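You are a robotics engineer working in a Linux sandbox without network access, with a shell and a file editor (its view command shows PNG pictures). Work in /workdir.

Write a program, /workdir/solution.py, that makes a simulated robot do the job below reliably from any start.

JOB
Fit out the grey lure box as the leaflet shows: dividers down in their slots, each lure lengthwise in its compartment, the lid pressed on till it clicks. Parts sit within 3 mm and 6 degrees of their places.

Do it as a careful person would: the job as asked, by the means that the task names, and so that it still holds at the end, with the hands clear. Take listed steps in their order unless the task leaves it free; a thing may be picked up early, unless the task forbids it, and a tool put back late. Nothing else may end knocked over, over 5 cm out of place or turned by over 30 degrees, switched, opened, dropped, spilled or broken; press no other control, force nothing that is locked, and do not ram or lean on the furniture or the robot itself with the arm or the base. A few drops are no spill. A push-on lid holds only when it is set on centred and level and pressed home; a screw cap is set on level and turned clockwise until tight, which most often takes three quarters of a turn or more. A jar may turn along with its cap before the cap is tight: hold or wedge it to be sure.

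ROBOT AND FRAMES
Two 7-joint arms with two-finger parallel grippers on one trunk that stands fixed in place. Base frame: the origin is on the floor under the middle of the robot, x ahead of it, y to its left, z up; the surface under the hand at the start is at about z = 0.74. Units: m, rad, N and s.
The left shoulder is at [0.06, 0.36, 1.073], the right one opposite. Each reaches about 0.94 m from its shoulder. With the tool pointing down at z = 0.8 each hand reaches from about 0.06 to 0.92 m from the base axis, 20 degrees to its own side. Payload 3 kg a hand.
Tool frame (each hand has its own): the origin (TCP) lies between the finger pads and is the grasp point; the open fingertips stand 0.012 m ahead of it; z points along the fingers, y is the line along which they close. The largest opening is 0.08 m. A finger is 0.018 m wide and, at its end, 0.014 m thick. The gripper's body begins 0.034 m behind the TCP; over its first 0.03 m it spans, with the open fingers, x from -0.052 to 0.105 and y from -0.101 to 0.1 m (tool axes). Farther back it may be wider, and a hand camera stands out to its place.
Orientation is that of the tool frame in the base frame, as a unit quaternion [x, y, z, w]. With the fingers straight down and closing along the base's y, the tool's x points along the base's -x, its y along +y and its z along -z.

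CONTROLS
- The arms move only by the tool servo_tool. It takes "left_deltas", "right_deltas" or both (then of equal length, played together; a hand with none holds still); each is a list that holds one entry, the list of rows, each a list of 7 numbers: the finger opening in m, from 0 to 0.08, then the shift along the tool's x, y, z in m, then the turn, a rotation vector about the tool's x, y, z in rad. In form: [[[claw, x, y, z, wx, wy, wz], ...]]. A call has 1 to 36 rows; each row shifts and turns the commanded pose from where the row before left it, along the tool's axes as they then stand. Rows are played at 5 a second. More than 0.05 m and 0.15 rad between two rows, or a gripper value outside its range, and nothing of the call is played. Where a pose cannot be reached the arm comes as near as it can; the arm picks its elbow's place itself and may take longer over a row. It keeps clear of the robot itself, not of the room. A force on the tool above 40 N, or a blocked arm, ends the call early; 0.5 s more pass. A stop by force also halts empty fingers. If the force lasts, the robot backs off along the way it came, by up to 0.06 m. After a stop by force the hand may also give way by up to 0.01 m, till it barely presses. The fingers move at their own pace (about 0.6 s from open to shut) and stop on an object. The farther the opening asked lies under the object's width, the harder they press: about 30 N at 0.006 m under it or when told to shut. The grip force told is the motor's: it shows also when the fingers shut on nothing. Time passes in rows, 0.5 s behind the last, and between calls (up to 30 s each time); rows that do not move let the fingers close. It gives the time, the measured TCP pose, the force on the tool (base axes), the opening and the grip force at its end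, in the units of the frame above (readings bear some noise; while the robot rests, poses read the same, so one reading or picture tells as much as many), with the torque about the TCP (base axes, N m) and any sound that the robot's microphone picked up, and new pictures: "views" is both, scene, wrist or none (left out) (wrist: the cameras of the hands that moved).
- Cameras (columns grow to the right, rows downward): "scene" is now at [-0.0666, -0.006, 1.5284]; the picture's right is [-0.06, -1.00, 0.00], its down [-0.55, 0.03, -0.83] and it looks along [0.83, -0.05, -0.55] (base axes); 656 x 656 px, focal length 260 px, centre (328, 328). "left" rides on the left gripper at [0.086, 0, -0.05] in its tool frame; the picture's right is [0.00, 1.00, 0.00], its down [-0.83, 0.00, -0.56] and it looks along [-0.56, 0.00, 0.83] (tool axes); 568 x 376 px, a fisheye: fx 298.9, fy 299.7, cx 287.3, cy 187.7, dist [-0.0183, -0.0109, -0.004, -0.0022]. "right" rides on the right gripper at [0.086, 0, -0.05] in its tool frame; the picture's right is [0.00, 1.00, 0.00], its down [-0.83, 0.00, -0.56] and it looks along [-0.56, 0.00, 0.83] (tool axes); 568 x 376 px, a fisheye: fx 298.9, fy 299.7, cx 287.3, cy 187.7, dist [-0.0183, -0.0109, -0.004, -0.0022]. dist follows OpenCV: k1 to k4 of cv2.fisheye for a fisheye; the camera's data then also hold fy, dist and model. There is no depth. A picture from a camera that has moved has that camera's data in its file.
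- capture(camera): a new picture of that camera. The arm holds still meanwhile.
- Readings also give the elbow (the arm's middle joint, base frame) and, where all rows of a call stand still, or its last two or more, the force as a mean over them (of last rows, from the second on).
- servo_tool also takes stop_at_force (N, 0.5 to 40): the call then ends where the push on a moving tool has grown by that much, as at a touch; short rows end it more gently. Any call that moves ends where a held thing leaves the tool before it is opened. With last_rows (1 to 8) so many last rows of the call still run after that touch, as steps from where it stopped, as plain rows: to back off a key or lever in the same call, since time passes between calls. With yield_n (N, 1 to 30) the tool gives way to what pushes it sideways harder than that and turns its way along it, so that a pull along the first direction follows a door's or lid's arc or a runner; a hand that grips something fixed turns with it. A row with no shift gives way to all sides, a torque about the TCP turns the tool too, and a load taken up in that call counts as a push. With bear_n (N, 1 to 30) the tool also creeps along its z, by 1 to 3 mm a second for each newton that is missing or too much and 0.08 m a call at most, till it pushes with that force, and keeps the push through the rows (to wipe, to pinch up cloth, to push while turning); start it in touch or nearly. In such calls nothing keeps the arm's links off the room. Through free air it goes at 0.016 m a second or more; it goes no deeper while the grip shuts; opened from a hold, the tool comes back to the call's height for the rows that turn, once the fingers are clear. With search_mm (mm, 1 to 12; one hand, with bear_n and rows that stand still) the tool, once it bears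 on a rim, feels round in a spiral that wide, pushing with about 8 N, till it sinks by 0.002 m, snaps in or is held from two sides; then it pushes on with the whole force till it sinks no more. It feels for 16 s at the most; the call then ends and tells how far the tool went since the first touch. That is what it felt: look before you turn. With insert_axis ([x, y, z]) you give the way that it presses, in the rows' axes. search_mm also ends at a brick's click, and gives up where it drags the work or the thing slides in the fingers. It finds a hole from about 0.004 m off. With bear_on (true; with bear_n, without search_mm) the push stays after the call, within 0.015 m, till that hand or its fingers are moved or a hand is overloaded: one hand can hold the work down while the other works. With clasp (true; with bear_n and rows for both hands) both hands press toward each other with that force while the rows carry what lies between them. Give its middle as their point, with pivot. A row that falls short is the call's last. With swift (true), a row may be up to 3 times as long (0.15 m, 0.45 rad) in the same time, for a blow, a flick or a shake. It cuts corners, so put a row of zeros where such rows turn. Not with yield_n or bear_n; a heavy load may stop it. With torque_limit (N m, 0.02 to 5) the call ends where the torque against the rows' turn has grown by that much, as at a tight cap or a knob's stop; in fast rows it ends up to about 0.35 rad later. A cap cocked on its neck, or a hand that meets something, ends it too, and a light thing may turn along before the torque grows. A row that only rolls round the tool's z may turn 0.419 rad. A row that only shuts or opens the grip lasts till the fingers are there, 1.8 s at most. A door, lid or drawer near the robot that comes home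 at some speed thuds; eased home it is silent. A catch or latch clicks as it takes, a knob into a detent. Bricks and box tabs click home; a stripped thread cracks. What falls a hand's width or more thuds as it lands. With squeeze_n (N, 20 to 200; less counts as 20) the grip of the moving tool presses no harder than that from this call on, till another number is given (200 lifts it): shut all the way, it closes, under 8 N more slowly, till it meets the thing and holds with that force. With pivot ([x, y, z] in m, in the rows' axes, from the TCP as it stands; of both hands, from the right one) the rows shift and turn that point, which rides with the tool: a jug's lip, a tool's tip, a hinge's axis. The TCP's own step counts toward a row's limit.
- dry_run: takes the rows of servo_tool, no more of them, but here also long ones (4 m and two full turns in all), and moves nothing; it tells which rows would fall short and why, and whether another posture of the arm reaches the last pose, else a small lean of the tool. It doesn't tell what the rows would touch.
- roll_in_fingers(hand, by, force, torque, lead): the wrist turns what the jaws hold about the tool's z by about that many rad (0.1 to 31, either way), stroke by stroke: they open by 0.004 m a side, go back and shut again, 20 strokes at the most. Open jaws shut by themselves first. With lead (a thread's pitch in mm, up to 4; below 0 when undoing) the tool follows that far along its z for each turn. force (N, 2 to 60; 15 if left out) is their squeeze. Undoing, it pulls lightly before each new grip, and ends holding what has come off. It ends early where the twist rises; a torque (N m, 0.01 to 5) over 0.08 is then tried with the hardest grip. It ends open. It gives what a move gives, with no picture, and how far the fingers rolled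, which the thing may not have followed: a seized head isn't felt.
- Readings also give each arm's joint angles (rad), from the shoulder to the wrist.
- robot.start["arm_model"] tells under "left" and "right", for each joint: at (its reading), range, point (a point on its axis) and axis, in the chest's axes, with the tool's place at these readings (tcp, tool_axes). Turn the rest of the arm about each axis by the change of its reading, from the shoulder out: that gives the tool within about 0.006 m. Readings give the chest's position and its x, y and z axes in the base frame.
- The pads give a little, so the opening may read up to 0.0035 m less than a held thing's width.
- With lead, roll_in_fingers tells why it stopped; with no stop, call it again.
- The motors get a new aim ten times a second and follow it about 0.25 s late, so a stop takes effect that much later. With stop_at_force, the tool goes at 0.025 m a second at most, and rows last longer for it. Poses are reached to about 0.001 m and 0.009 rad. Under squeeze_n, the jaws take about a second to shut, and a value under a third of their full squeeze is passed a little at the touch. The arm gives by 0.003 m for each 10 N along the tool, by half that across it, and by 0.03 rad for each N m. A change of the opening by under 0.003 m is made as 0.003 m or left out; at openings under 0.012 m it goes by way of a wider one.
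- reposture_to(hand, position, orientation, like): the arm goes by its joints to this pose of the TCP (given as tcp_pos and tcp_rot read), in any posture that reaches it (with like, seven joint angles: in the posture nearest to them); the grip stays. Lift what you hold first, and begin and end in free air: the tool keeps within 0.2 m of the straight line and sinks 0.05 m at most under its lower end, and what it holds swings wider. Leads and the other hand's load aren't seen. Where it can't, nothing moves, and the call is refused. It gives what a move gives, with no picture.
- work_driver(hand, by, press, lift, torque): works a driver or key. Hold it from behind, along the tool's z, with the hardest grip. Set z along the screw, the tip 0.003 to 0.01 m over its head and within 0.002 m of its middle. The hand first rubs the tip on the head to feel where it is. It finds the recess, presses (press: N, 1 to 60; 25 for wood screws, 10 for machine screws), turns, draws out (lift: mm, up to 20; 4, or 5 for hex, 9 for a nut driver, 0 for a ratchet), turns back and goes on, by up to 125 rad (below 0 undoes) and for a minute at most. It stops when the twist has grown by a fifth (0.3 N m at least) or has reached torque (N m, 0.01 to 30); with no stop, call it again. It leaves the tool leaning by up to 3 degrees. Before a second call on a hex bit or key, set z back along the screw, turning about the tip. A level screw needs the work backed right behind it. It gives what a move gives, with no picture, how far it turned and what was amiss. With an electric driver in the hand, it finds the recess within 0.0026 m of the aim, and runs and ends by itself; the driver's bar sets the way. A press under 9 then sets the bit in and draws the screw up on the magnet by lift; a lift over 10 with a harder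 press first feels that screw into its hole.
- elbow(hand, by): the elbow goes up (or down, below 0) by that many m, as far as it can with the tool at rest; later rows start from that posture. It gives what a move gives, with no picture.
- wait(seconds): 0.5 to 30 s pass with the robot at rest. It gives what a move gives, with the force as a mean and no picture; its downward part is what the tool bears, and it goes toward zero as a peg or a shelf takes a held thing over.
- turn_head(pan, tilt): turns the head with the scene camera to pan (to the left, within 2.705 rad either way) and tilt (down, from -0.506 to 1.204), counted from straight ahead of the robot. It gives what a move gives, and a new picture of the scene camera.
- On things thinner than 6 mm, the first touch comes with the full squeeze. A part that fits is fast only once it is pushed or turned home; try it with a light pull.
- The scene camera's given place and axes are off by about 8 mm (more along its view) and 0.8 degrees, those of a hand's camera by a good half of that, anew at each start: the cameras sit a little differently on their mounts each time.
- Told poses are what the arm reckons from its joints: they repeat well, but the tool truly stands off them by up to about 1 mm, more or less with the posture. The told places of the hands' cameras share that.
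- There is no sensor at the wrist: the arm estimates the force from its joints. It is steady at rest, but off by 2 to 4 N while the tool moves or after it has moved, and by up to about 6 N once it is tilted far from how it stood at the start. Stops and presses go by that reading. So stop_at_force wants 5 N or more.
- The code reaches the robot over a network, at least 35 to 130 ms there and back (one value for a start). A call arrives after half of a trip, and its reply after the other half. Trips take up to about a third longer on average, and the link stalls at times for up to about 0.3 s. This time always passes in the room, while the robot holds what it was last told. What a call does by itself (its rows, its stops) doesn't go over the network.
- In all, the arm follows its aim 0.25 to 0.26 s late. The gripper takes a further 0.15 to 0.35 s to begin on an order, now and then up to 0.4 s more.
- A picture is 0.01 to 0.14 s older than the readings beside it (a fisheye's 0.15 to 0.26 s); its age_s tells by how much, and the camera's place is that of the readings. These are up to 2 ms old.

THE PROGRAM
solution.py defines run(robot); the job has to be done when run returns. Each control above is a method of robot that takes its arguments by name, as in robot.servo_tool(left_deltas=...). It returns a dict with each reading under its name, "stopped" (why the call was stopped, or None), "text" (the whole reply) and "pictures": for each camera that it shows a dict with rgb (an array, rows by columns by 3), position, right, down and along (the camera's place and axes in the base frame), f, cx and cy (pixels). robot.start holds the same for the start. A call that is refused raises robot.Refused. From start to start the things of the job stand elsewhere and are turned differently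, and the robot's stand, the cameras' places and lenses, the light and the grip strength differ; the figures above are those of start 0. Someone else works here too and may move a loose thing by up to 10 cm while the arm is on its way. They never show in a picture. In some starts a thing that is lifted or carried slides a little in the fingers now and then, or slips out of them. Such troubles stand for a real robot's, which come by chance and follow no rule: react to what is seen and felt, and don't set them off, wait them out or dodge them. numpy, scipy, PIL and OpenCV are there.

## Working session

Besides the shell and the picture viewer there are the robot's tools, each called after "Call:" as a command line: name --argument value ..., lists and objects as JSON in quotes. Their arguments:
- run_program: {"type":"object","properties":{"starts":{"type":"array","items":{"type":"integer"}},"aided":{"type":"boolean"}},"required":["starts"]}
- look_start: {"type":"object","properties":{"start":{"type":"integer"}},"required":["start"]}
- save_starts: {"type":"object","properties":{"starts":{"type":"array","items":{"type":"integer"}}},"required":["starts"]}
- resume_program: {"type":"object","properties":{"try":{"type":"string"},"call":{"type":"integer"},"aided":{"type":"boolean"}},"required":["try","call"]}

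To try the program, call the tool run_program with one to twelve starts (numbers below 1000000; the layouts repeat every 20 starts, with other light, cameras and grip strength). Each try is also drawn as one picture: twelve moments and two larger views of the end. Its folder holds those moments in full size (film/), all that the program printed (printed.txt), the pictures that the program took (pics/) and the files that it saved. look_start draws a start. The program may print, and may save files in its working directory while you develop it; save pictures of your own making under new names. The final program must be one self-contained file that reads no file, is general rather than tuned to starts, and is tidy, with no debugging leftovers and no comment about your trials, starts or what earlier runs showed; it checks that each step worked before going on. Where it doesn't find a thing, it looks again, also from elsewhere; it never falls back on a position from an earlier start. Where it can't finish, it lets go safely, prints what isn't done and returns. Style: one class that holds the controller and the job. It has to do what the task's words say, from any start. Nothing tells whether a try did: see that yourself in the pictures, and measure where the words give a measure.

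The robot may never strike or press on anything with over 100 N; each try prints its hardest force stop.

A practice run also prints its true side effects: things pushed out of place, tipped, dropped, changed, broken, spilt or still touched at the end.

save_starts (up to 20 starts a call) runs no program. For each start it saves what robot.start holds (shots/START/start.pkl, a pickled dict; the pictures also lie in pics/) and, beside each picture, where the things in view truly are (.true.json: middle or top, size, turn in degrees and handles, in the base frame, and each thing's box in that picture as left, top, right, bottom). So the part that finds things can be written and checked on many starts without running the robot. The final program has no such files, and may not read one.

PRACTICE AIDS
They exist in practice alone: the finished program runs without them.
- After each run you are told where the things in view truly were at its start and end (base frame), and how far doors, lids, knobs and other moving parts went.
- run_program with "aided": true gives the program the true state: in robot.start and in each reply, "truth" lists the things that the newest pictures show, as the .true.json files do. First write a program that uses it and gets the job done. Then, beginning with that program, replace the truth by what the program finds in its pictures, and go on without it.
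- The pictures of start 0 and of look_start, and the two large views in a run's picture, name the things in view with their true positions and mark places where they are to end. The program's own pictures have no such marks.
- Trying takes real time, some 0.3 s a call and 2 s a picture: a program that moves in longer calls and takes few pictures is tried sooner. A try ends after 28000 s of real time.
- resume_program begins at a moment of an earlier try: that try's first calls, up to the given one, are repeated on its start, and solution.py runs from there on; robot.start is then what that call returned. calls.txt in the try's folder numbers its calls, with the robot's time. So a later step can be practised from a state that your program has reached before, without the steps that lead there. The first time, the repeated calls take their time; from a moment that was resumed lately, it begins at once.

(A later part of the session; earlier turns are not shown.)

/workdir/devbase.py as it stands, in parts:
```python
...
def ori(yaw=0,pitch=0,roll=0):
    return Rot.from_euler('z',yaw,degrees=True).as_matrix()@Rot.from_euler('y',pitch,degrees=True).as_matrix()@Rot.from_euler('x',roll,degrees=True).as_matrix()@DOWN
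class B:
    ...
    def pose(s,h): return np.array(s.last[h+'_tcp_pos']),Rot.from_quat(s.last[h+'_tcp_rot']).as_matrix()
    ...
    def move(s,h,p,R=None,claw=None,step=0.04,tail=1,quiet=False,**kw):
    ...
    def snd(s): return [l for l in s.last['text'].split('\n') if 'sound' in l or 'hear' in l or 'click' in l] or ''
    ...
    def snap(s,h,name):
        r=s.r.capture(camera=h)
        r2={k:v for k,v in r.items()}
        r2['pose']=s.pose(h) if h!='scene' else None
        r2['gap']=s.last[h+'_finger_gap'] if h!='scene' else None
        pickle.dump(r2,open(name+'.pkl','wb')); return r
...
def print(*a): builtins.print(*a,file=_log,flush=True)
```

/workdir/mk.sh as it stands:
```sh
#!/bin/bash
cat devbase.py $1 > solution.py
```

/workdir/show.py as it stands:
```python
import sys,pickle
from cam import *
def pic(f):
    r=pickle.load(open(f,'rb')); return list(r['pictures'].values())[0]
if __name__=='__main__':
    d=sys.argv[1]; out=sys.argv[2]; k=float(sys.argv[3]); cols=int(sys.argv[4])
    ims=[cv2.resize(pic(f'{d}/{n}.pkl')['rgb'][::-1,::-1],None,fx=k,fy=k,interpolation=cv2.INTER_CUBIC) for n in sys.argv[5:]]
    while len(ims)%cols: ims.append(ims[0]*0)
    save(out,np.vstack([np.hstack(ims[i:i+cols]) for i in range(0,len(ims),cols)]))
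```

Call:
run_program --starts '[1]' --aided true

```text
start 1: the program ran to its end; ended at 729 s after 580 calls; force stops 0; side effects: none; picture: runs/007_start1/film.png
truly, at the start (base frame, m): orange divider middle [0.558, -0.015, 0.771], turned -90.0 degrees; orange divider middle [0.558, -0.057, 0.771], turned -90.0 degrees; orange divider middle [0.558, -0.099, 0.771], turned -90.0 degrees; orange divider middle [0.558, -0.141, 0.771], turned -90.0 degrees; green minnow lure middle [0.68, -0.045, 0.762], turned -75.0 degrees; blue minnow lure middle [0.755, 0.21, 0.762], turned -75.0 degrees; pink popper lure middle [0.625, -0.045, 0.763], turned -88.0 degrees; purple pencil lure middle [0.755, 0.08, 0.762], turned -74.0 degrees; red crankbait lure middle [0.625, -0.155, 0.763], turned -80.0 degrees; yellow crankbait lure middle [0.775, 0.32, 0.763], turned -80.0 degrees; black crankbait lure middle [0.735, -0.045, 0.763], turned -80.0 degrees; clear lid middle [0.605, 0.495, 0.767], turned 104.0 degrees; grey lure box middle [0.625, 0.15, 0.771], turned -90.0 degrees; lure packing board middle [0.67, 0.15, 0.753], turned -90.0 degrees
truly, at the end (base frame, m): orange divider middle [0.558, -0.015, 0.771], turned -90.0 degrees; orange divider middle [0.558, -0.057, 0.771], turned -90.0 degrees; orange divider middle [0.558, -0.099, 0.771], turned -90.0 degrees; orange divider middle [0.558, -0.141, 0.771], turned -90.0 degrees; green minnow lure middle [0.681, -0.046, 0.762], turned -76.0 degrees; blue minnow lure middle [0.755, 0.21, 0.762], turned -75.0 degrees; pink popper lure middle [0.625, -0.045, 0.763], turned -88.0 degrees; purple pencil lure middle [0.755, 0.08, 0.762], turned -74.0 degrees; red crankbait lure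 middle [0.625, -0.155, 0.763], turned -80.0 degrees; yellow crankbait lure middle [0.775, 0.32, 0.763], turned -80.0 degrees; black crankbait lure middle [0.735, -0.045, 0.763], turned -80.0 degrees; clear lid middle [0.605, 0.495, 0.767], turned 104.0 degrees; grey lure box middle [0.625, 0.15, 0.771], turned -90.0 degrees; lure packing board middle [0.67, 0.15, 0.753], turned -90.0 degrees
```

```bash
cd /workdir; d=$(ls -d runs/*/ | tail -1); grep -E "DROP|lost" $d/log.txt | sort -s -k2,2 -k3,3 -k4,4 | cut -c6- | tr -s ' ' | paste - - 
```

```text
green 0.015 0.008 0.0202 [ 0. 0. -15.] 90 [0.754, 0.77] 	green 0.015 0.008 0.0202 [ 0. 0. -15.] 90 [0.754, 0.77] 
green 0.015 0.008 0.0202 [ 0. 0. -15.] 90 [0.754, 0.77] 	green 0.015 0.008 0.0202 [ 0. 0. -15.] 90 [0.754, 0.77] 
green 0.015 0.008 0.0202 [ 0. 0. -16.] 90 [0.754, 0.77] 	green 0.015 0.008 0.0202 [ 0. 0. -15.] 90 [0.754, 0.77] 
green 0.031 0.003 0.0202 [ 0. 0. -31.] 90 [0.754, 0.77] 	green 0.031 0.003 0.0202 [ 0. 0. -31.] 90 [0.754, 0.77] 
green 0.031 0.003 0.0202 [ 0. 0. -31.] 90 [0.754, 0.77] 	green 0.031 0.003 0.0202 [ 0. 0. -31.] 90 [0.754, 0.77] 
green 0.031 0.003 0.0202 [ 0. 0. -31.] 90 [0.754, 0.77] 	green 0.031 0.003 0.0202 [ -1. 0. -31.] 90 [0.754, 0.77] 
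green 0.031 0.008 0.0202 [ 0. 0. -31.] 90 [0.754, 0.77] 	green 0.031 0.008 0.0202 [ -1. 0. -31.] 90 [0.754, 0.77] 
green 0.031 0.008 0.0202 [ 0. 0. -31.] 90 [0.754, 0.77] 	green 0.031 0.008 0.0202 [ 0. 0. -32.] 90 [0.754, 0.77] 
green 0.031 0.008 0.0202 [ 0. -1. -31.] 90 [0.754, 0.77] 	green 0.031 0.008 0.0202 [ 0. 0. -31.] 90 [0.754, 0.77] 
green 0.031 0.02 0.0202 [ 0. 0. -31.] 90 [0.754, 0.77] 	green 0.031 0.02 0.0202 [ 0. 0. -31.] 90 [0.754, 0.77] 
green 0.031 0.02 0.0202 [ 0. 0. -31.] 90 [0.754, 0.77] 	green 0.031 0.02 0.0202 [ 0. 0. -31.] 90 [0.754, 0.77] 
green 0.031 0.02 0.0202 [ 0. 0. -31.] 90 [0.754, 0.77] 	green 0.031 0.02 0.0202 [ -1. 0. -31.] 90 [0.754, 0.77] 
pink 0.015 0.008 0.0202 [ 0. 0. -15.] 90 [0.754, 0.773] 	pink 0.015 0.008 0.0202 [ 0. 0. -16.] 90 [0.754, 0.773] 
pink 0.015 0.008 0.0202 [ 0. 0. -15.] 90 [0.754, 0.773] 	pink 0.015 0.008 0.0202 [ 0. 0. -15.] 90 [0.754, 0.773] 
pink 0.015 0.008 0.0202 [ 0. 0. -16.] 90 [0.754, 0.773] 	pink 0.015 0.008 0.0202 [ 0. 0. -15.] 90 [0.754, 0.773] 
pink 0.031 0.003 0.0202 [ 0. 0. -32.] 90 [0.754, 0.773] 	pink 0.031 0.003 0.0202 [ 0. 0. -32.] 90 [0.754, 0.773] 
pink 0.031 0.003 0.0202 [ 0. 0. -32.] 90 [0.754, 0.773] 	pink 0.031 0.003 0.0202 [ 0. 0. -31.] 90 [0.754, 0.773] 
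pink 0.031 0.003 0.0202 [ 0. 0. -31.] 90 [0.754, 0.773] 	pink 0.031 0.003 0.0202 [ 0. 0. -32.] 90 [0.754, 0.773] 
pink 0.031 0.008 0.0202 [ 1. 0. -31.] 90 [0.754, 0.773] 	pink 0.031 0.008 0.0202 [ 0. 0. -31.] 90 [0.754, 0.773] 
pink 0.031 0.008 0.0202 [ 0. 0. -31.] 90 [0.754, 0.773] 	pink 0.031 0.008 0.0202 [ 0. 0. -32.] 90 [0.754, 0.773] 
pink 0.031 0.008 0.0202 [ 0. 0. -31.] 90 [0.754, 0.773] 	pink 0.031 0.008 0.0202 [ 0. 0. -31.] 90 [0.754, 0.773] 
pink 0.031 0.02 0.0202 [ 0. 0. -32.] 90 [0.754, 0.773] 	pink 0.031 0.02 0.0202 [ 0. 0. -32.] 90 [0.754, 0.773] 
pink 0.031 0.02 0.0202 [ 0. 0. -31.] 90 [0.754, 0.773] 	pink 0.031 0.02 0.0202 [ 0. 0. -32.] 90 [0.754, 0.773] 
pink 0.031 0.02 0.0202 [ 0. 0. -32.] 90 [0.754, 0.773] 	pink 0.031 0.02 0.0202 [ 0. 0. -31.] 90 [0.754, 0.773] 
red 0.015 0.008 0.0234 [ 0. 0. -15.] 90 [0.754, 0.772] 	red 0.015 0.008 0.0234 [ 0. 0. -16.] 90 [0.754, 0.772] 
red 0.015 0.008 0.0234 [ 0. 0. -15.] 90 [0.754, 0.772] 	red 0.015 0.008 0.0234 [ 0. 0. -15.] 90 [0.754, 0.772] 
red 0.015 0.008 0.0234 [ 0. 0. -15.] 90 [0.754, 0.772] 	red 0.015 0.008 0.0234 [ 0. 0. -16.] 90 [0.754, 0.772] 
red 0.031 0.003 0.0234 [ 0. 0. -31.] 90 [0.754, 0.772] 	red 0.031 0.003 0.0234 [ 0. 0. -31.] 90 [0.754, 0.772] 
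red 0.031 0.003 0.0234 [ 0. 0. -31.] 90 [0.754, 0.772] 	red 0.031 0.003 0.0234 [ 0. 0. -31.] 90 [0.754, 0.772] 
red 0.031 0.003 0.0234 [ 0. 0. -31.] 90 [0.754, 0.772] 	red 0.031 0.003 0.0234 [ 0. 0. -31.] 90 [0.754, 0.772] 
red 0.031 0.008 0.0234 [ 0. 0. -31.] 90 [0.754, 0.772] 	red 0.031 0.008 0.0234 [ 0. 1. -31.] 90 [0.754, 0.772] 
red 0.031 0.008 0.0234 [ 0. 0. -31.] 90 [0.754, 0.772] 	red 0.031 0.008 0.0234 [ 0. 0. -31.] 90 [0.754, 0.772] 
red 0.031 0.008 0.0234 [ 0. 0. -31.] 90 [0.754, 0.772] 	red 0.031 0.008 0.0234 [ 0. 0. -31.] 90 [0.754, 0.772] 
red 0.031 0.02 0.0234 [ 0. 0. -31.] 90 [0.754, 0.772] 	red 0.031 0.02 0.0234 [ 0. 0. -31.] 90 [0.754, 0.772] 
red 0.031 0.02 0.0234 [ 0. 0. -31.] 90 [0.754, 0.772] 	red 0.031 0.02 0.0234 [ 0. 0. -31.] 90 [0.754, 0.772] 
red 0.031 0.02 0.0234 [ 0. 0. -30.] 90 [0.754, 0.772] 	red 0.031 0.02 0.0234 [ 0. 0. -31.] 90 [0.754, 0.772] 
```

```bash
cd /workdir; cat > e6.py <<'E'
def run(robot):
    b=B(robot); T={t['name'].split()[0]:t for t in robot.start['truth']}
    c=np.array(T['grey']['centre']); c[2]=0
    b.move('left',[0.40,0.55,1.02],ori(),quiet=True)
    h='right'; R=ori(90)
    def where(n):
        L=[t for t in robot.capture(camera=h)['truth'] if n in t['name']]
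        return L[0] if L else None
    def mv(p,R,**k): return b.move(h,p,R,quiet=True,**k)
    for n,o,spots in (('red',0.006,[(-0.0445,0.04),(0,0.0),(0.0445,-0.053),(-0.0445,-0.0),(0,0.053)]),('green',0.010,[(0.0445,-0.053),(0.0445,0.053)]),('pink',0.010,[(0,0.053)])):
        P=np.array(T[n]['centre']); home=P.copy()
        for k in range(20):
            p=P+[0,-o,0]; p[2]=home[2]
            mv([*p[:2],0.82],R,claw=0.04)
            mv(p+[0,0,0.006],R,step=0.02,stop_at_force=10)
            mv(p+[0,0,0.006],R,claw=0,tail=4); g=b.last[h+'_finger_gap']
            mv([*p[:2],0.82],R)
            x,y=spots[k%len(spots)]; q=c+[x,y-o,0]
            mv(q+[0,0,0.82],R); mv(q+[0,0,0.802],R); t0=where(n)
            mv(q+[0,0,0.802],R,claw=g+0.008,tail=5); mv(q+[0,0,0.83],R); t1=where(n); bx=where('grey')
            if t0 is None or t1 is None: print(n,'lost'); break
            P=np.array(t1['centre'])
            print('DROP',n,(x,y),g,np.round((P-t0['centre'])*1000),t0['tilt'],t1['foot_top_z'],b.snd(),bx and np.round((bx['centre']-c)*1000))
            if n=='red':
                R2=ori(); mv([*P[:2],0.83],R2,claw=0.07); mv([*P[:2],0.772],R2,stop_at_force=8); off=np.zeros(3)
            else:
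                R2=R; off=np.array([0,0.039,0]); mv([*(P+off)[:2],0.81],R2,claw=0.0105); mv([*(P+off)[:2],0.775],R2,step=0.004,stop_at_force=6); b.snap(h,f'{n}{k}')
            if b.last[h+'_tcp_pos'][2]>0.785: print('lost: blocked'); break
            mv(b.cmd[h][0],R2,claw=0,tail=4); print('TAIL',b.last[h+'_tcp_pos'][2],b.last[h+'_finger_gap'])
            z=b.cmd[h][0][2]
            mv([*(P+off)[:2],0.83],R2); t=where(n); print('LIFT',t and (t['centre'],t['tilt']))
            if t is None or t['centre'][2]<0.79: print('lost: tail'); break
            mv([*(home+off)[:2],0.83],R2); mv([*(home+off)[:2],z-0.003],R2,stop_at_force=8); mv(b.cmd[h][0],R2,claw=b.last[h+'_finger_gap']+0.01,tail=4)
            mv([*(home+off)[:2],0.83],R2); P=np.array(where(n)['centre'])
        mv(b.cmd[h][0]+[0,0,0.06],R)
E
./mk.sh e6.py
```

```text
(no output)
```

Call:
run_program --starts '[2]' --aided true

```text
start 2: the program ran to its end; ended at 389 s after 237 calls; force stops 0; side effects: none; picture: runs/008_start2/film.png
truly, at the start (base frame, m): orange divider middle [0.408, -0.165, 0.771], turned -90.0 degrees; orange divider middle [0.408, -0.207, 0.771], turned -90.0 degrees; orange divider middle [0.408, -0.249, 0.771], turned -90.0 degrees; orange divider middle [0.408, -0.291, 0.771], turned -90.0 degrees; green minnow lure middle [0.53, -0.195, 0.762], turned -75.0 degrees; blue minnow lure middle [0.605, 0.06, 0.762], turned -75.0 degrees; pink popper lure middle [0.475, -0.195, 0.763], turned -88.0 degrees; purple pencil lure middle [0.605, -0.07, 0.762], turned -75.0 degrees; red crankbait lure middle [0.475, -0.305, 0.763], turned -81.0 degrees; yellow crankbait lure middle [0.625, 0.17, 0.763], turned -81.0 degrees; black crankbait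 lure middle [0.585, -0.195, 0.763], turned -81.0 degrees; clear lid middle [0.466, 0.24, 0.767], turned -14.0 degrees; lure box leaflet middle [0.819, 0.022, 0.873], turned -88.0 degrees; grey lure box middle [0.475, 0.0, 0.771], turned -90.0 degrees; lure packing board middle [0.52, 0.0, 0.753], turned -90.0 degrees
truly, at the end (base frame, m): orange divider middle [0.408, -0.165, 0.771], turned -90.0 degrees; orange divider middle [0.408, -0.207, 0.771], turned -90.0 degrees; orange divider middle [0.408, -0.249, 0.771], turned -90.0 degrees; orange divider middle [0.408, -0.291, 0.771], turned -90.0 degrees; green minnow lure middle [0.52, -0.052, 0.766], turned -114.0 degrees; blue minnow lure middle [0.605, 0.06, 0.762], turned -76.0 degrees; pink popper lure middle [0.482, 0.015, 0.774], turned -179.0 degrees; purple pencil lure middle [0.605, -0.07, 0.762], turned -75.0 degrees; red crankbait lure middle [0.476, 0.069, 0.768], turned -89.0 degrees; yellow crankbait lure middle [0.625, 0.17, 0.763], turned -81.0 degrees; black crankbait lure middle [0.585, -0.195, 0.763], turned -81.0 degrees; clear lid middle [0.466, 0.24, 0.767], turned -14.0 degrees; grey lure box middle [0.475, 0.0, 0.771], turned -90.0 degrees; lure packing board middle [0.52, 0.0, 0.753], turned -90.0 degrees; lure box leaflet middle [0.819, 0.022, 0.873], turned -88.0 degrees
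```

```bash
cd /workdir; d=$(ls -d runs/*/ | tail -1); grep -E "DROP|lost" $d/log.txt | cut -c6- | tr -s ' ' | paste - - ; grep -E "TAIL|LIFT" $d/log.txt | tail -12
```

```text
red (-0.0445, 0.04) 0.0 [0. 0. 0.] 90 [0.754, 0.772] [ 0. 0. 771.]	red (0, 0.0) 0.0234 [ 0. 0. -28.] 90 [0.758, 0.776] [ 0. 0. 771.]
red (0.0445, -0.053) 0.0234 [ -1. 0. -29.] 90 [0.758, 0.776] [ 0. 0. 771.]	red (-0.0445, -0.0) 0.0234 [ 0. 0. -29.] 90 [0.758, 0.776] [ 0. 0. 771.]
red (0, 0.053) 0.0238 [ -3. -1. -29.] 90 [0.758, 0.776] [ 0. 0. 771.]	red (-0.0445, 0.04) 0.0238 [ -1. 2. -30.] 90 [0.758, 0.776] [ 0. 0. 771.]
red (0, 0.0) 0.0294 [0. 0. 0.] 90 [0.754, 0.772] [ 0. 0. 771.]	red (0.0445, -0.053) 0.0234 [ 0. 0. -29.] 90 [0.758, 0.776] [ 0. 0. 771.]
red (-0.0445, -0.0) 0.0234 [ 1. 4. -29.] 90 [0.758, 0.776] [ 0. -1. 771.]	red (0, 0.053) 0.0234 [ 0. 0. -28.] 90 [0.758, 0.776] [ 0. -1. 771.]
 tail	green (0.0445, -0.053) 0.0205 [ 0. 0. -30.] 90 [0.758, 0.774] [ 0. 0. 771.]
 blocked	pink (0, 0.053) 0.0205 [ 7. -38. -22.] 90 [0.758, 0.791] [ 0. 0. 771.]
 blocked	
TAIL 0.7771 0.0545
LIFT ([0.471, 0.053, 0.82], 90)
TAIL 0.7711 0.0548
LIFT ([0.43, 0.045, 0.825], 90)
TAIL 0.7717 0.0545
LIFT ([0.537, -0.3, 0.821], 91)
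TAIL 0.7757 0.0545
LIFT ([0.519, -0.052, 0.821], 90)
TAIL 0.7718 0.0548
LIFT ([0.432, 0.004, 0.825], 90)
TAIL 0.7889 0.0297
LIFT ([0.476, 0.07, 0.767], 90)
```

```bash
cd /workdir; cat > e7.py <<'E'
def run(robot):
    b=B(robot); T={t['name'].split()[0]:t for t in robot.start['truth']}
    c=np.array(T['grey']['centre']); c[2]=0
    b.move('left',[0.40,0.55,1.02],ori(),quiet=True)
    h='right'; R=ori()
    def where(n):
        L=[t for t in robot.capture(camera=h)['truth'] if n in t['name']]
        return L[0] if L else None
    def mv(p,R,**k): return b.move(h,p,R,quiet=True,**k)
    n='black'; P=np.array(T[n]['centre']); rng=np.random.default_rng(0)
    for k in range(120):
        hgt=[0.030,0.024,0.018,0.012,0.007][k%5]
        mv([*P[:2],0.81],R,claw=0.068); t=where(n)
        if t: P=np.array(t['centre'])
        mv([*P[:2],0.81],R)
        mv(P+[0,0,0.004],R,step=0.02,stop_at_force=10)
        mv(b.cmd[h][0],R,claw=0,tail=4); g=b.last[h+'_finger_gap']
        if not 0.05<g<0.058: print('DROP miss',g); continue
        mv([*P[:2],0.815],R)
        q=c+[rng.choice([-0.0445,0,0.0445]),rng.uniform(-0.04,0.04),0]
        mv(q+[0,0,0.815],R); mv(q+[0,0,0.771+hgt],R); t0=where(n)
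        mv(b.cmd[h][0],R,claw=g+0.008,tail=5); mv(q+[0,0,0.83],R); t1=where(n)
        if t0 is None or t1 is None: print(n,'lost'); continue
        P=np.array(t1['centre'])
        print('DROP',hgt,*np.round((P-t0['centre'])*1000).astype(int),*np.round((q-c)[:2]*1000),t0['tilt'],*t1['foot_top_z'])
E
./mk.sh e7.py
```

```text
(no output)
```

Call:
run_program --starts '[4]' --aided true

```text
start 4: the program ran to its end; ended at 955 s after 839 calls; force stops 1, the hardest at 40 N; side effects: none; picture: runs/009_start4/film.png
truly, at the start (base frame, m): orange divider middle [0.508, -0.215, 0.771], turned -90.0 degrees; orange divider middle [0.508, -0.257, 0.771], turned -90.0 degrees; orange divider middle [0.508, -0.299, 0.771], turned -90.0 degrees; orange divider middle [0.508, -0.341, 0.771], turned -90.0 degrees; green minnow lure middle [0.63, -0.245, 0.762], turned -75.0 degrees; blue minnow lure middle [0.705, 0.01, 0.762], turned -75.0 degrees; pink popper lure middle [0.575, -0.245, 0.763], turned -88.0 degrees; purple pencil lure middle [0.705, -0.12, 0.762], turned -74.0 degrees; red crankbait lure middle [0.575, -0.355, 0.763], turned -80.0 degrees; yellow crankbait lure middle [0.725, 0.12, 0.763], turned -80.0 degrees; black crankbait lure middle [0.685, -0.245, 0.763], turned -80.0 degrees; clear lid middle [0.557, 0.187, 0.767], turned 91.0 degrees; grey lure box middle [0.575, -0.05, 0.771], turned -90.0 degrees; lure packing board middle [0.62, -0.05, 0.753], turned -90.0 degrees; lure box leaflet middle [0.918, -0.063, 0.873], turned -91.0 degrees
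truly, at the end (base frame, m): orange divider middle [0.508, -0.215, 0.771], turned -90.0 degrees; orange divider middle [0.508, -0.257, 0.771], turned -90.0 degrees; orange divider middle [0.508, -0.299, 0.771], turned -90.0 degrees; orange divider middle [0.508, -0.341, 0.771], turned -90.0 degrees; green minnow lure middle [0.63, -0.245, 0.762], turned -75.0 degrees; blue minnow lure middle [0.705, 0.01, 0.762], turned -75.0 degrees; pink popper lure middle [0.575, -0.245, 0.763], turned -88.0 degrees; purple pencil lure middle [0.705, -0.12, 0.762], turned -74.0 degrees; red crankbait lure middle [0.575, -0.355, 0.763], turned -80.0 degrees; yellow crankbait lure middle [0.725, 0.12, 0.763], turned -80.0 degrees; black crankbait lure middle [0.529, -0.039, 0.77], turned 5.0 degrees; clear lid middle [0.556, 0.199, 0.767], turned 94.0 degrees; grey lure box middle [0.579, -0.024, 0.771], turned -81.0 degrees; lure packing board middle [0.62, -0.05, 0.753], turned -90.0 degrees; lure box leaflet middle [0.918, -0.063, 0.873], turned -91.0 degrees
```

```bash
cd /workdir; d=$(ls -d runs/*/ | tail -1); for h in 0.03 0.024 0.018 0.012 0.007 miss; do echo -n "$h: "; grep -E "DROP $h " $d/log.txt | awk '{printf "(%s,%s,%s) ",$3,$4,$5}'; echo; done
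```

```text
0.03: (0,-15,-31) (0,0,-30) (0,0,-30) (0,0,-30) (0,0,-30) (0,0,-30) (4,32,-30) 
0.024: (0,0,-24) (0,0,-24) (0,0,-24) (0,0,-24) (0,0,-24) (0,0,-24) (-2,1,-24) 
0.018: (0,0,-18) (0,-1,-18) (0,0,-19) (0,0,-16) (0,0,-18) (-2,16,-18) (3,11,-18) 
0.012: (0,0,-12) (0,0,-12) (0,0,-12) (0,0,-12) (0,0,-12) (-3,7,-12) (1,-4,0) 
0.007: (0,0,-7) (0,0,-7) (0,0,-7) (1,2,-4) (0,0,-7) (0,0,-7) 
miss: (0.038,,) (0.038,,) (0.0,,) (0.0,,) (0.0,,) (0.0,,) (0.0,,) (0.0,,) (0.0,,) (0.0,,) (0.0,,) (0.0,,) (0.0,,) (0.0,,) (0.0,,) (0.0,,) (0.0,,) (0.0,,) (0.0,,) (0.0,,) (0.0,,) (0.0,,) (0.0,,) (0.0,,) (0.0,,) (0.0,,) (0.0,,) (0.0,,) (0.0,,) (0.0,,) (0.0,,) (0.0,,) (0.0,,) (0.0,,) (0.0,,) (0.0,,) (0.0,,) (0.0,,) (0.0,,) (0.0,,) (0.0,,) (0.0,,) (0.0,,) (0.0,,) (0.0,,) (0.0,,) (0.0,,) (0.0,,) (0.0,,) (0.0,,) (0.0,,) (0.0,,) (0.0,,) (0.0,,) (0.0,,) (0.0,,) (0.0,,) (0.0,,) (0.0,,) (0.0,,) (0.0,,) (0.0,,) (0.0,,) (0.0,,) (0.0,,) (0.0,,) (0.0,,) (0.0,,) (0.0,,) (0.0,,) (0.0,,) (0.0,,) (0.0,,) (0.0,,) (0.0,,) (0.0,,) (0.0,,) (0.0,,) (0.0,,) (0.0,,) (0.0,,) (0.0,,) (0.0,,) (0.0,,) (0.0,,) (0.0,,) 
```

```bash
cd /workdir; d=$(ls -d runs/*/ | tail -1); cut -c1-170 $d/log.txt | sed -n '1,3p;22,42p'
```

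```text
DROP 0.03 0 -15 -31 44.0 -18.0 88 0.758 0.776
DROP 0.024 0 0 -24 0.0 -37.0 89 0.758 0.776
DROP 0.018 0 0 -18 -44.0 25.0 90 0.758 0.776
DROP 0.024 0 0 -24 44.0 -29.0 90 0.758 0.776
DROP 0.018 0 0 -18 0.0 2.0 90 0.758 0.776
DROP 0.012 0 0 -12 44.0 -15.0 89 0.758 0.776
DROP 0.007 0 0 -7 0.0 31.0 90 0.758 0.776
DROP 0.03 0 0 -30 0.0 35.0 90 0.758 0.776
DROP 0.024 0 0 -24 0.0 6.0 90 0.758 0.776
DROP 0.018 -2 16 -18 0.0 -14.0 91 0.758 0.776
DROP 0.012 -3 7 -12 44.0 -13.0 90 0.758 0.776
DROP 0.007 0 0 -7 0.0 -9.0 90 0.758 0.776
DROP 0.03 4 32 -30 -44.0 -22.0 90 0.758 0.776
DROP 0.024 -2 1 -24 44.0 10.0 90 0.758 0.776
DROP 0.018 3 11 -18 -44.0 27.0 90 0.758 0.776
r [ 0.534 -0.013  0.815] err [-1.3 -0.8 -0.1] [0.1 0.  0.1] F [-0.7, -0.4, -0.3] gap 0.0428 0.0 stopped in row 3 (right hand): the held thing left the tool;  t 440.4
r [ 0.5305 -0.027   0.783 ] err [ 0.8 -0.2  5.1] [0.1 0.  0.1] F [-0.8, -0.8, 4.2] gap 0.0 26.1 stopped in row 2 (right hand): the force on the tool passed   t 442.3
DROP 0.012 1 -4 0 -44.0 23.0 90 0.758 0.776
DROP miss 0.038
DROP miss 0.038
r [ 0.526 -0.058  0.774] err [ 0.1  0.3 26.2] [0.1 0.2 0.2] F [-0.7, 0.2, 1.7] gap 0.068 0.2 stopped in row 1 (right hand): the force on the tool changed  t 462.7
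DROP miss 0.0
r [ 0.526 -0.058  0.774] err [-0.2 -0.1 26.2] [0.  0.2 0.2] F [-1.3, -0.5, 2.9] gap 0.0683 0.2 stopped in row 2 (right hand): the force on the tool changed  t 468.7
DROP miss 0.0
```

```bash
cd /workdir; grep -nE "^l \[0.6695 0.087|blue0" runs/006_start1/printed.txt | cut -c1-160; grep -B1 -A2 "still" runs/006_start1/printed.txt | grep -A1 -B2 -E "REL blue0_done" | cut -c1-150; sed -n '168,184p' runs/006_start1/calls.txt | tr '\n' ';'; python3 show.py runs/006_start1 v/a.png 1.4 2 blue0_shut blue0_over blue0_done full
```

```text
107:REL blue0_above [ 8.5  1.1 86.9] -73.0 90 box [130.  60. 762.] gap 0.0365
110:REL blue0_shut [9.5 0.1 5.4] -106.0 90 box [129.  60. 762.] gap 0.0202
112:REL blue0_held [9.5 0.3 5. ] -113.0 90 box [130.  60. 814.] gap 0.0202
113:l [0.6695 0.087  0.802 ] err [-1.   1.1 -1.7] [ 0.2  0.  -0.3] F [3.4, 1.3, -0.4] gap 0.0202 24.9   t 247.2
114:REL blue0_over [ 9.9 -0.6  5.3] -100.0 90 box [ 43. -52. 795.] gap 0.0202
116:REL blue0_done [ 2.4  7.5 90.3] 177.0 90 box [ 51. -60. 768.] gap 0.0282
REL blue0_over [ 9.9 -0.6  5.3] -100.0 90 box [ 43. -52. 795.] gap 0.0202
l still [0.6685, 0.0882, 0.8003] F [3.3, 1.5, -0.4] gap 0.0282 0.1   t 249.0
REL blue0_done [ 2.4  7.5 90.3] 177.0 90 box [ 51. -60. 768.] gap 0.0282
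REL yellow0_above [-1.4 -1.4 85.3] -78.0 90 box [150. 170. 763.] gap 0.0742
168 242.5 s capture;169 243.9 s servo_tool;170 244.0 s capture;171 245.7 s servo_tool;172 247.2 s servo_tool;173 247.4 s capture;174 249.0 s servo_tool;175 250.3 s servo_tool;176 250.4 s capture;177 253.8 s servo_tool;178 254.0 s capture;179 258.1 s servo_tool;180 259.9 s servo_tool;181 260.1 s capture;182 261.5 s servo_tool;183 261.7 s capture;184 263.9 s servo_tool;
```

View /workdir/v/a.png

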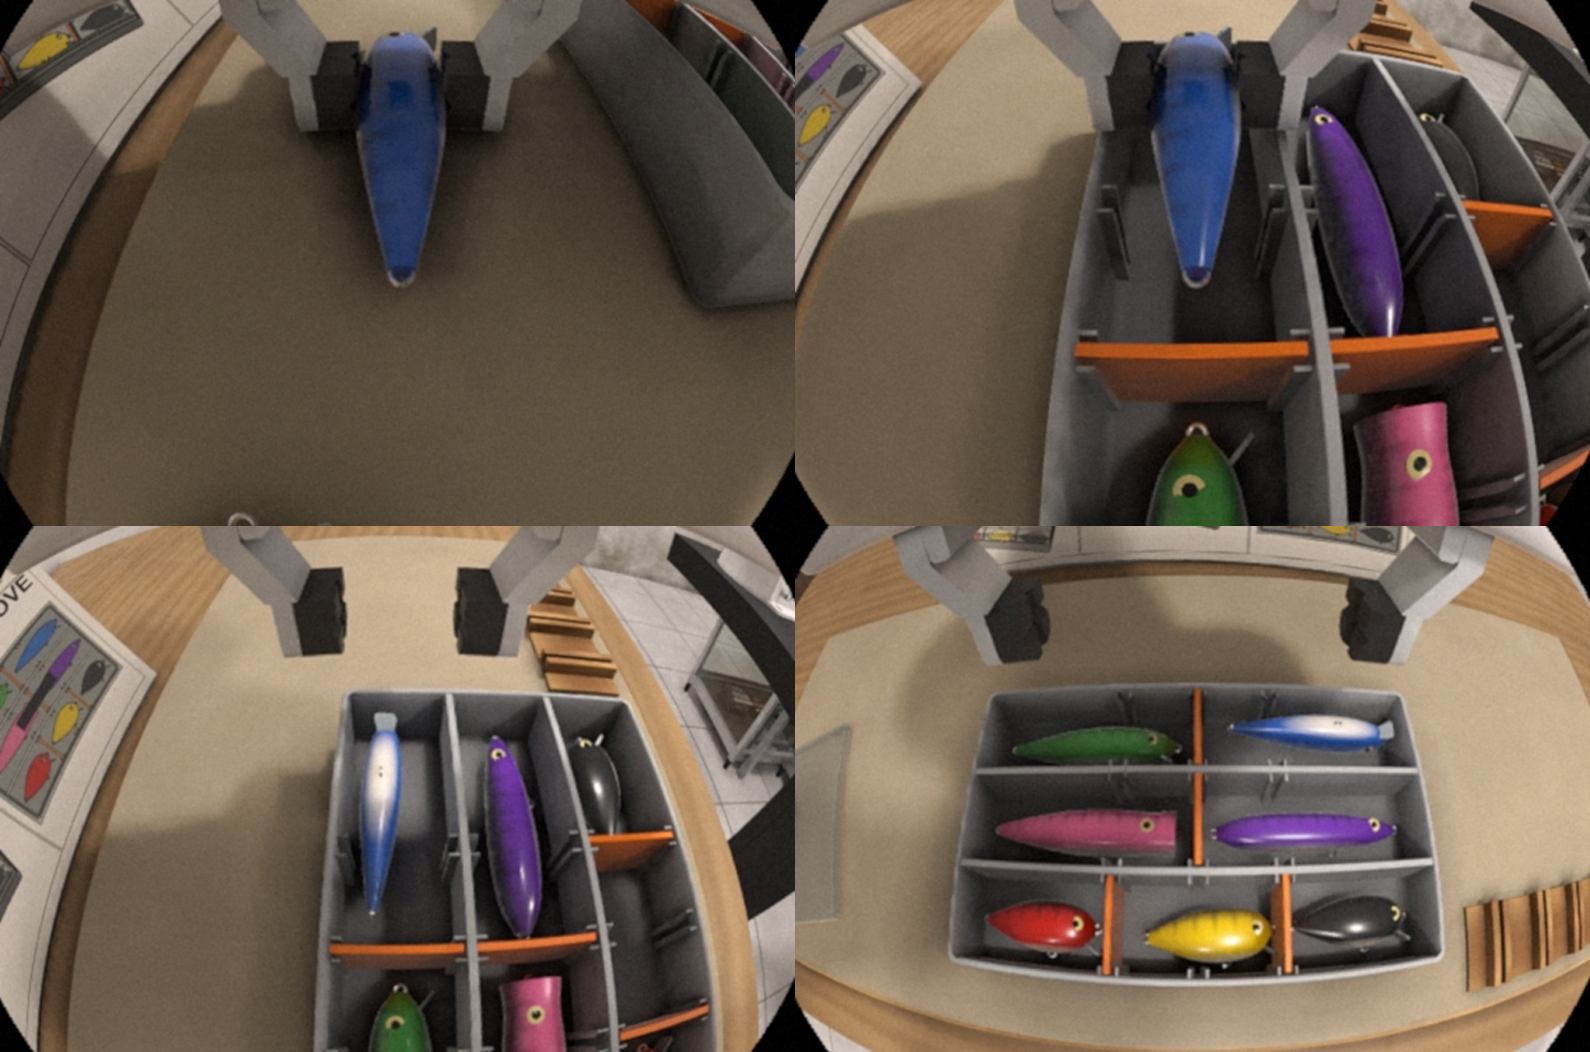

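```bash
cd /workdir; cat > e8.py <<'E'
def run(robot):
    b=B(robot); T={t['name'].split()[0]:t for t in robot.start['truth']}
    c=np.array(T['grey']['centre']); c[2]=0
    b.move('left',[0.40,0.55,1.02],ori(),quiet=True)
    h='right'; R=ori(90)
    def where(n):
        L=[t for t in robot.capture(camera=h)['truth'] if n in t['name']]
        return L[0] if L else None
    def mv(p,R,**k): return b.move(h,p,R,quiet=True,**k)
    def fine(p):
        mv(p,R)
        for i in range(3):
            e=p-b.pose(h)[0]
            if np.abs(e).max()<0.0005: break
            mv(b.cmd[h][0]+0.7*e,R)
    home=np.array(T['green']['centre'])
    for n,o,(x,y) in (('green',0.010,(0.0445,0.053)),('blue',0.010,(0,0.053)),('pink',0.010,(-0.0445,0.053))):
        P=np.array(T[n]['centre'])
        for k in range(25):
            for a in range(3):
                p=P+[0,-o,0]; p[2]=home[2]
                mv([*p[:2],0.82],R,claw=0.04)
                mv(p+[0,0,0.006],R,step=0.02,stop_at_force=10)
                mv(p+[0,0,0.006],R,claw=0,tail=4); g=b.last[h+'_finger_gap']
                if g>0.015: break
                mv([*p[:2],0.88],R,claw=0.04); P=np.array(where(n)['centre'])
            mv([*p[:2],0.82],R)
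            q=c+[x,y-o,0]
            mv(q+[0,0,0.82],R); fine(q+[0,0,0.802]); t0=where(n)
            mv(b.cmd[h][0],R,claw=g+0.008,tail=5); mv(q+[0,0,0.83],R); t1=where(n)
            if t0 is None or t1 is None: print(n,'lost'); break
            P=np.array(t1['centre'])
            print('DROP',n,*np.round((P-t0['centre'])*1000).astype(int),t0['tilt'],t1['foot_top_z'][1])
            off=np.array([0,0.038,0]); w=np.array([q[0],P[1]+0.038,0]); mv(w+[0,0,0.81],R,claw=0.0095); fine(w+[0,0,0.803]); mv(w+[0,0,0.773],R,step=0.004,stop_at_force=6)
            if b.last[h+'_tcp_pos'][2]>0.785: print('DROP lost: blocked'); break
            mv(b.cmd[h][0],R,claw=0,tail=4); print('TAIL',b.last[h+'_tcp_pos'][2],b.last[h+'_finger_gap'])
            if k<2: b.snap(h,f'{n}{k}')
            z=b.cmd[h][0][2]
            mv(w+[0,0,0.83],R,step=0.015); t=where(n); print('LIFT',t and (t['centre'],t['tilt']))
            if k<2: b.snap(h,f'{n}{k}up')
            if t is None or t['centre'][2]<0.79: print('DROP lost: tail'); break
            mv([*(home+off)[:2],0.83],R); mv([*(home+off)[:2],z-0.003],R,stop_at_force=8); mv(b.cmd[h][0],R,claw=b.last[h+'_finger_gap']+0.01,tail=4)
            mv([*(home+off)[:2],0.83],R); P=np.array(where(n)['centre'])
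        mv(b.cmd[h][0]+[0,0,0.06],R)
E
./mk.sh e8.py
```

```text
(no output)
```

Call:
run_program --starts '[4]' --aided true

```text
start 4: the program ran to its end; ended at 76 s after 61 calls; force stops 0; side effects: none; picture: runs/010_start4/film.png
truly, at the start (base frame, m): orange divider middle [0.508, -0.215, 0.771], turned -90.0 degrees; orange divider middle [0.508, -0.257, 0.771], turned -90.0 degrees; orange divider middle [0.508, -0.299, 0.771], turned -90.0 degrees; orange divider middle [0.508, -0.341, 0.771], turned -90.0 degrees; green minnow lure middle [0.63, -0.245, 0.762], turned -75.0 degrees; blue minnow lure middle [0.705, 0.01, 0.762], turned -75.0 degrees; pink popper lure middle [0.575, -0.245, 0.763], turned -88.0 degrees; purple pencil lure middle [0.705, -0.12, 0.762], turned -74.0 degrees; red crankbait lure middle [0.575, -0.355, 0.763], turned -80.0 degrees; yellow crankbait lure middle [0.725, 0.12, 0.763], turned -80.0 degrees; black crankbait lure middle [0.685, -0.245, 0.763], turned -80.0 degrees; clear lid middle [0.557, 0.187, 0.767], turned 91.0 degrees; grey lure box middle [0.575, -0.05, 0.771], turned -90.0 degrees; lure packing board middle [0.62, -0.05, 0.753], turned -90.0 degrees; lure box leaflet middle [0.918, -0.063, 0.873], turned -91.0 degrees
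truly, at the end (base frame, m): orange divider middle [0.508, -0.215, 0.771], turned -90.0 degrees; orange divider middle [0.508, -0.257, 0.771], turned -90.0 degrees; orange divider middle [0.508, -0.299, 0.771], turned -90.0 degrees; orange divider middle [0.508, -0.341, 0.771], turned -90.0 degrees; green minnow lure middle [0.619, -0.011, 0.766], turned -73.0 degrees; blue minnow lure middle [0.575, -0.001, 0.766], turned -74.0 degrees; pink popper lure middle [0.529, -0.005, 0.767], turned -89.0 degrees; purple pencil lure middle [0.705, -0.12, 0.762], turned -72.0 degrees; red crankbait lure middle [0.575, -0.355, 0.763], turned -79.0 degrees; yellow crankbait lure middle [0.725, 0.12, 0.763], turned -79.0 degrees; black crankbait lure middle [0.685, -0.245, 0.763], turned -79.0 degrees; clear lid middle [0.557, 0.187, 0.767], turned 91.0 degrees; grey lure box middle [0.575, -0.05, 0.771], turned -90.0 degrees; lure packing board middle [0.62, -0.05, 0.753], turned -90.0 degrees; lure box leaflet middle [0.918, -0.063, 0.873], turned -91.0 degrees
```

```bash
cd /workdir; d=$(ls -d runs/*/ | tail -1); grep -E "DROP" $d/log.txt | cut -c6- | tr '\n' ';' ; echo; grep -E "TAIL|LIFT" $d/log.txt | paste - - | awk 'NR%5==1'; python3 show.py $d v/a.png 1 3 green0 green0up pink0up
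```

```text
green -1 -10 -29 88 0.774;lost: tail;blue 0 0 -30 90 0.774;lost: tail;pink -1 1 -28 89 0.777;lost: tail;
TAIL 0.7821 0.0	LIFT ([0.619, -0.011, 0.766], 90)
```

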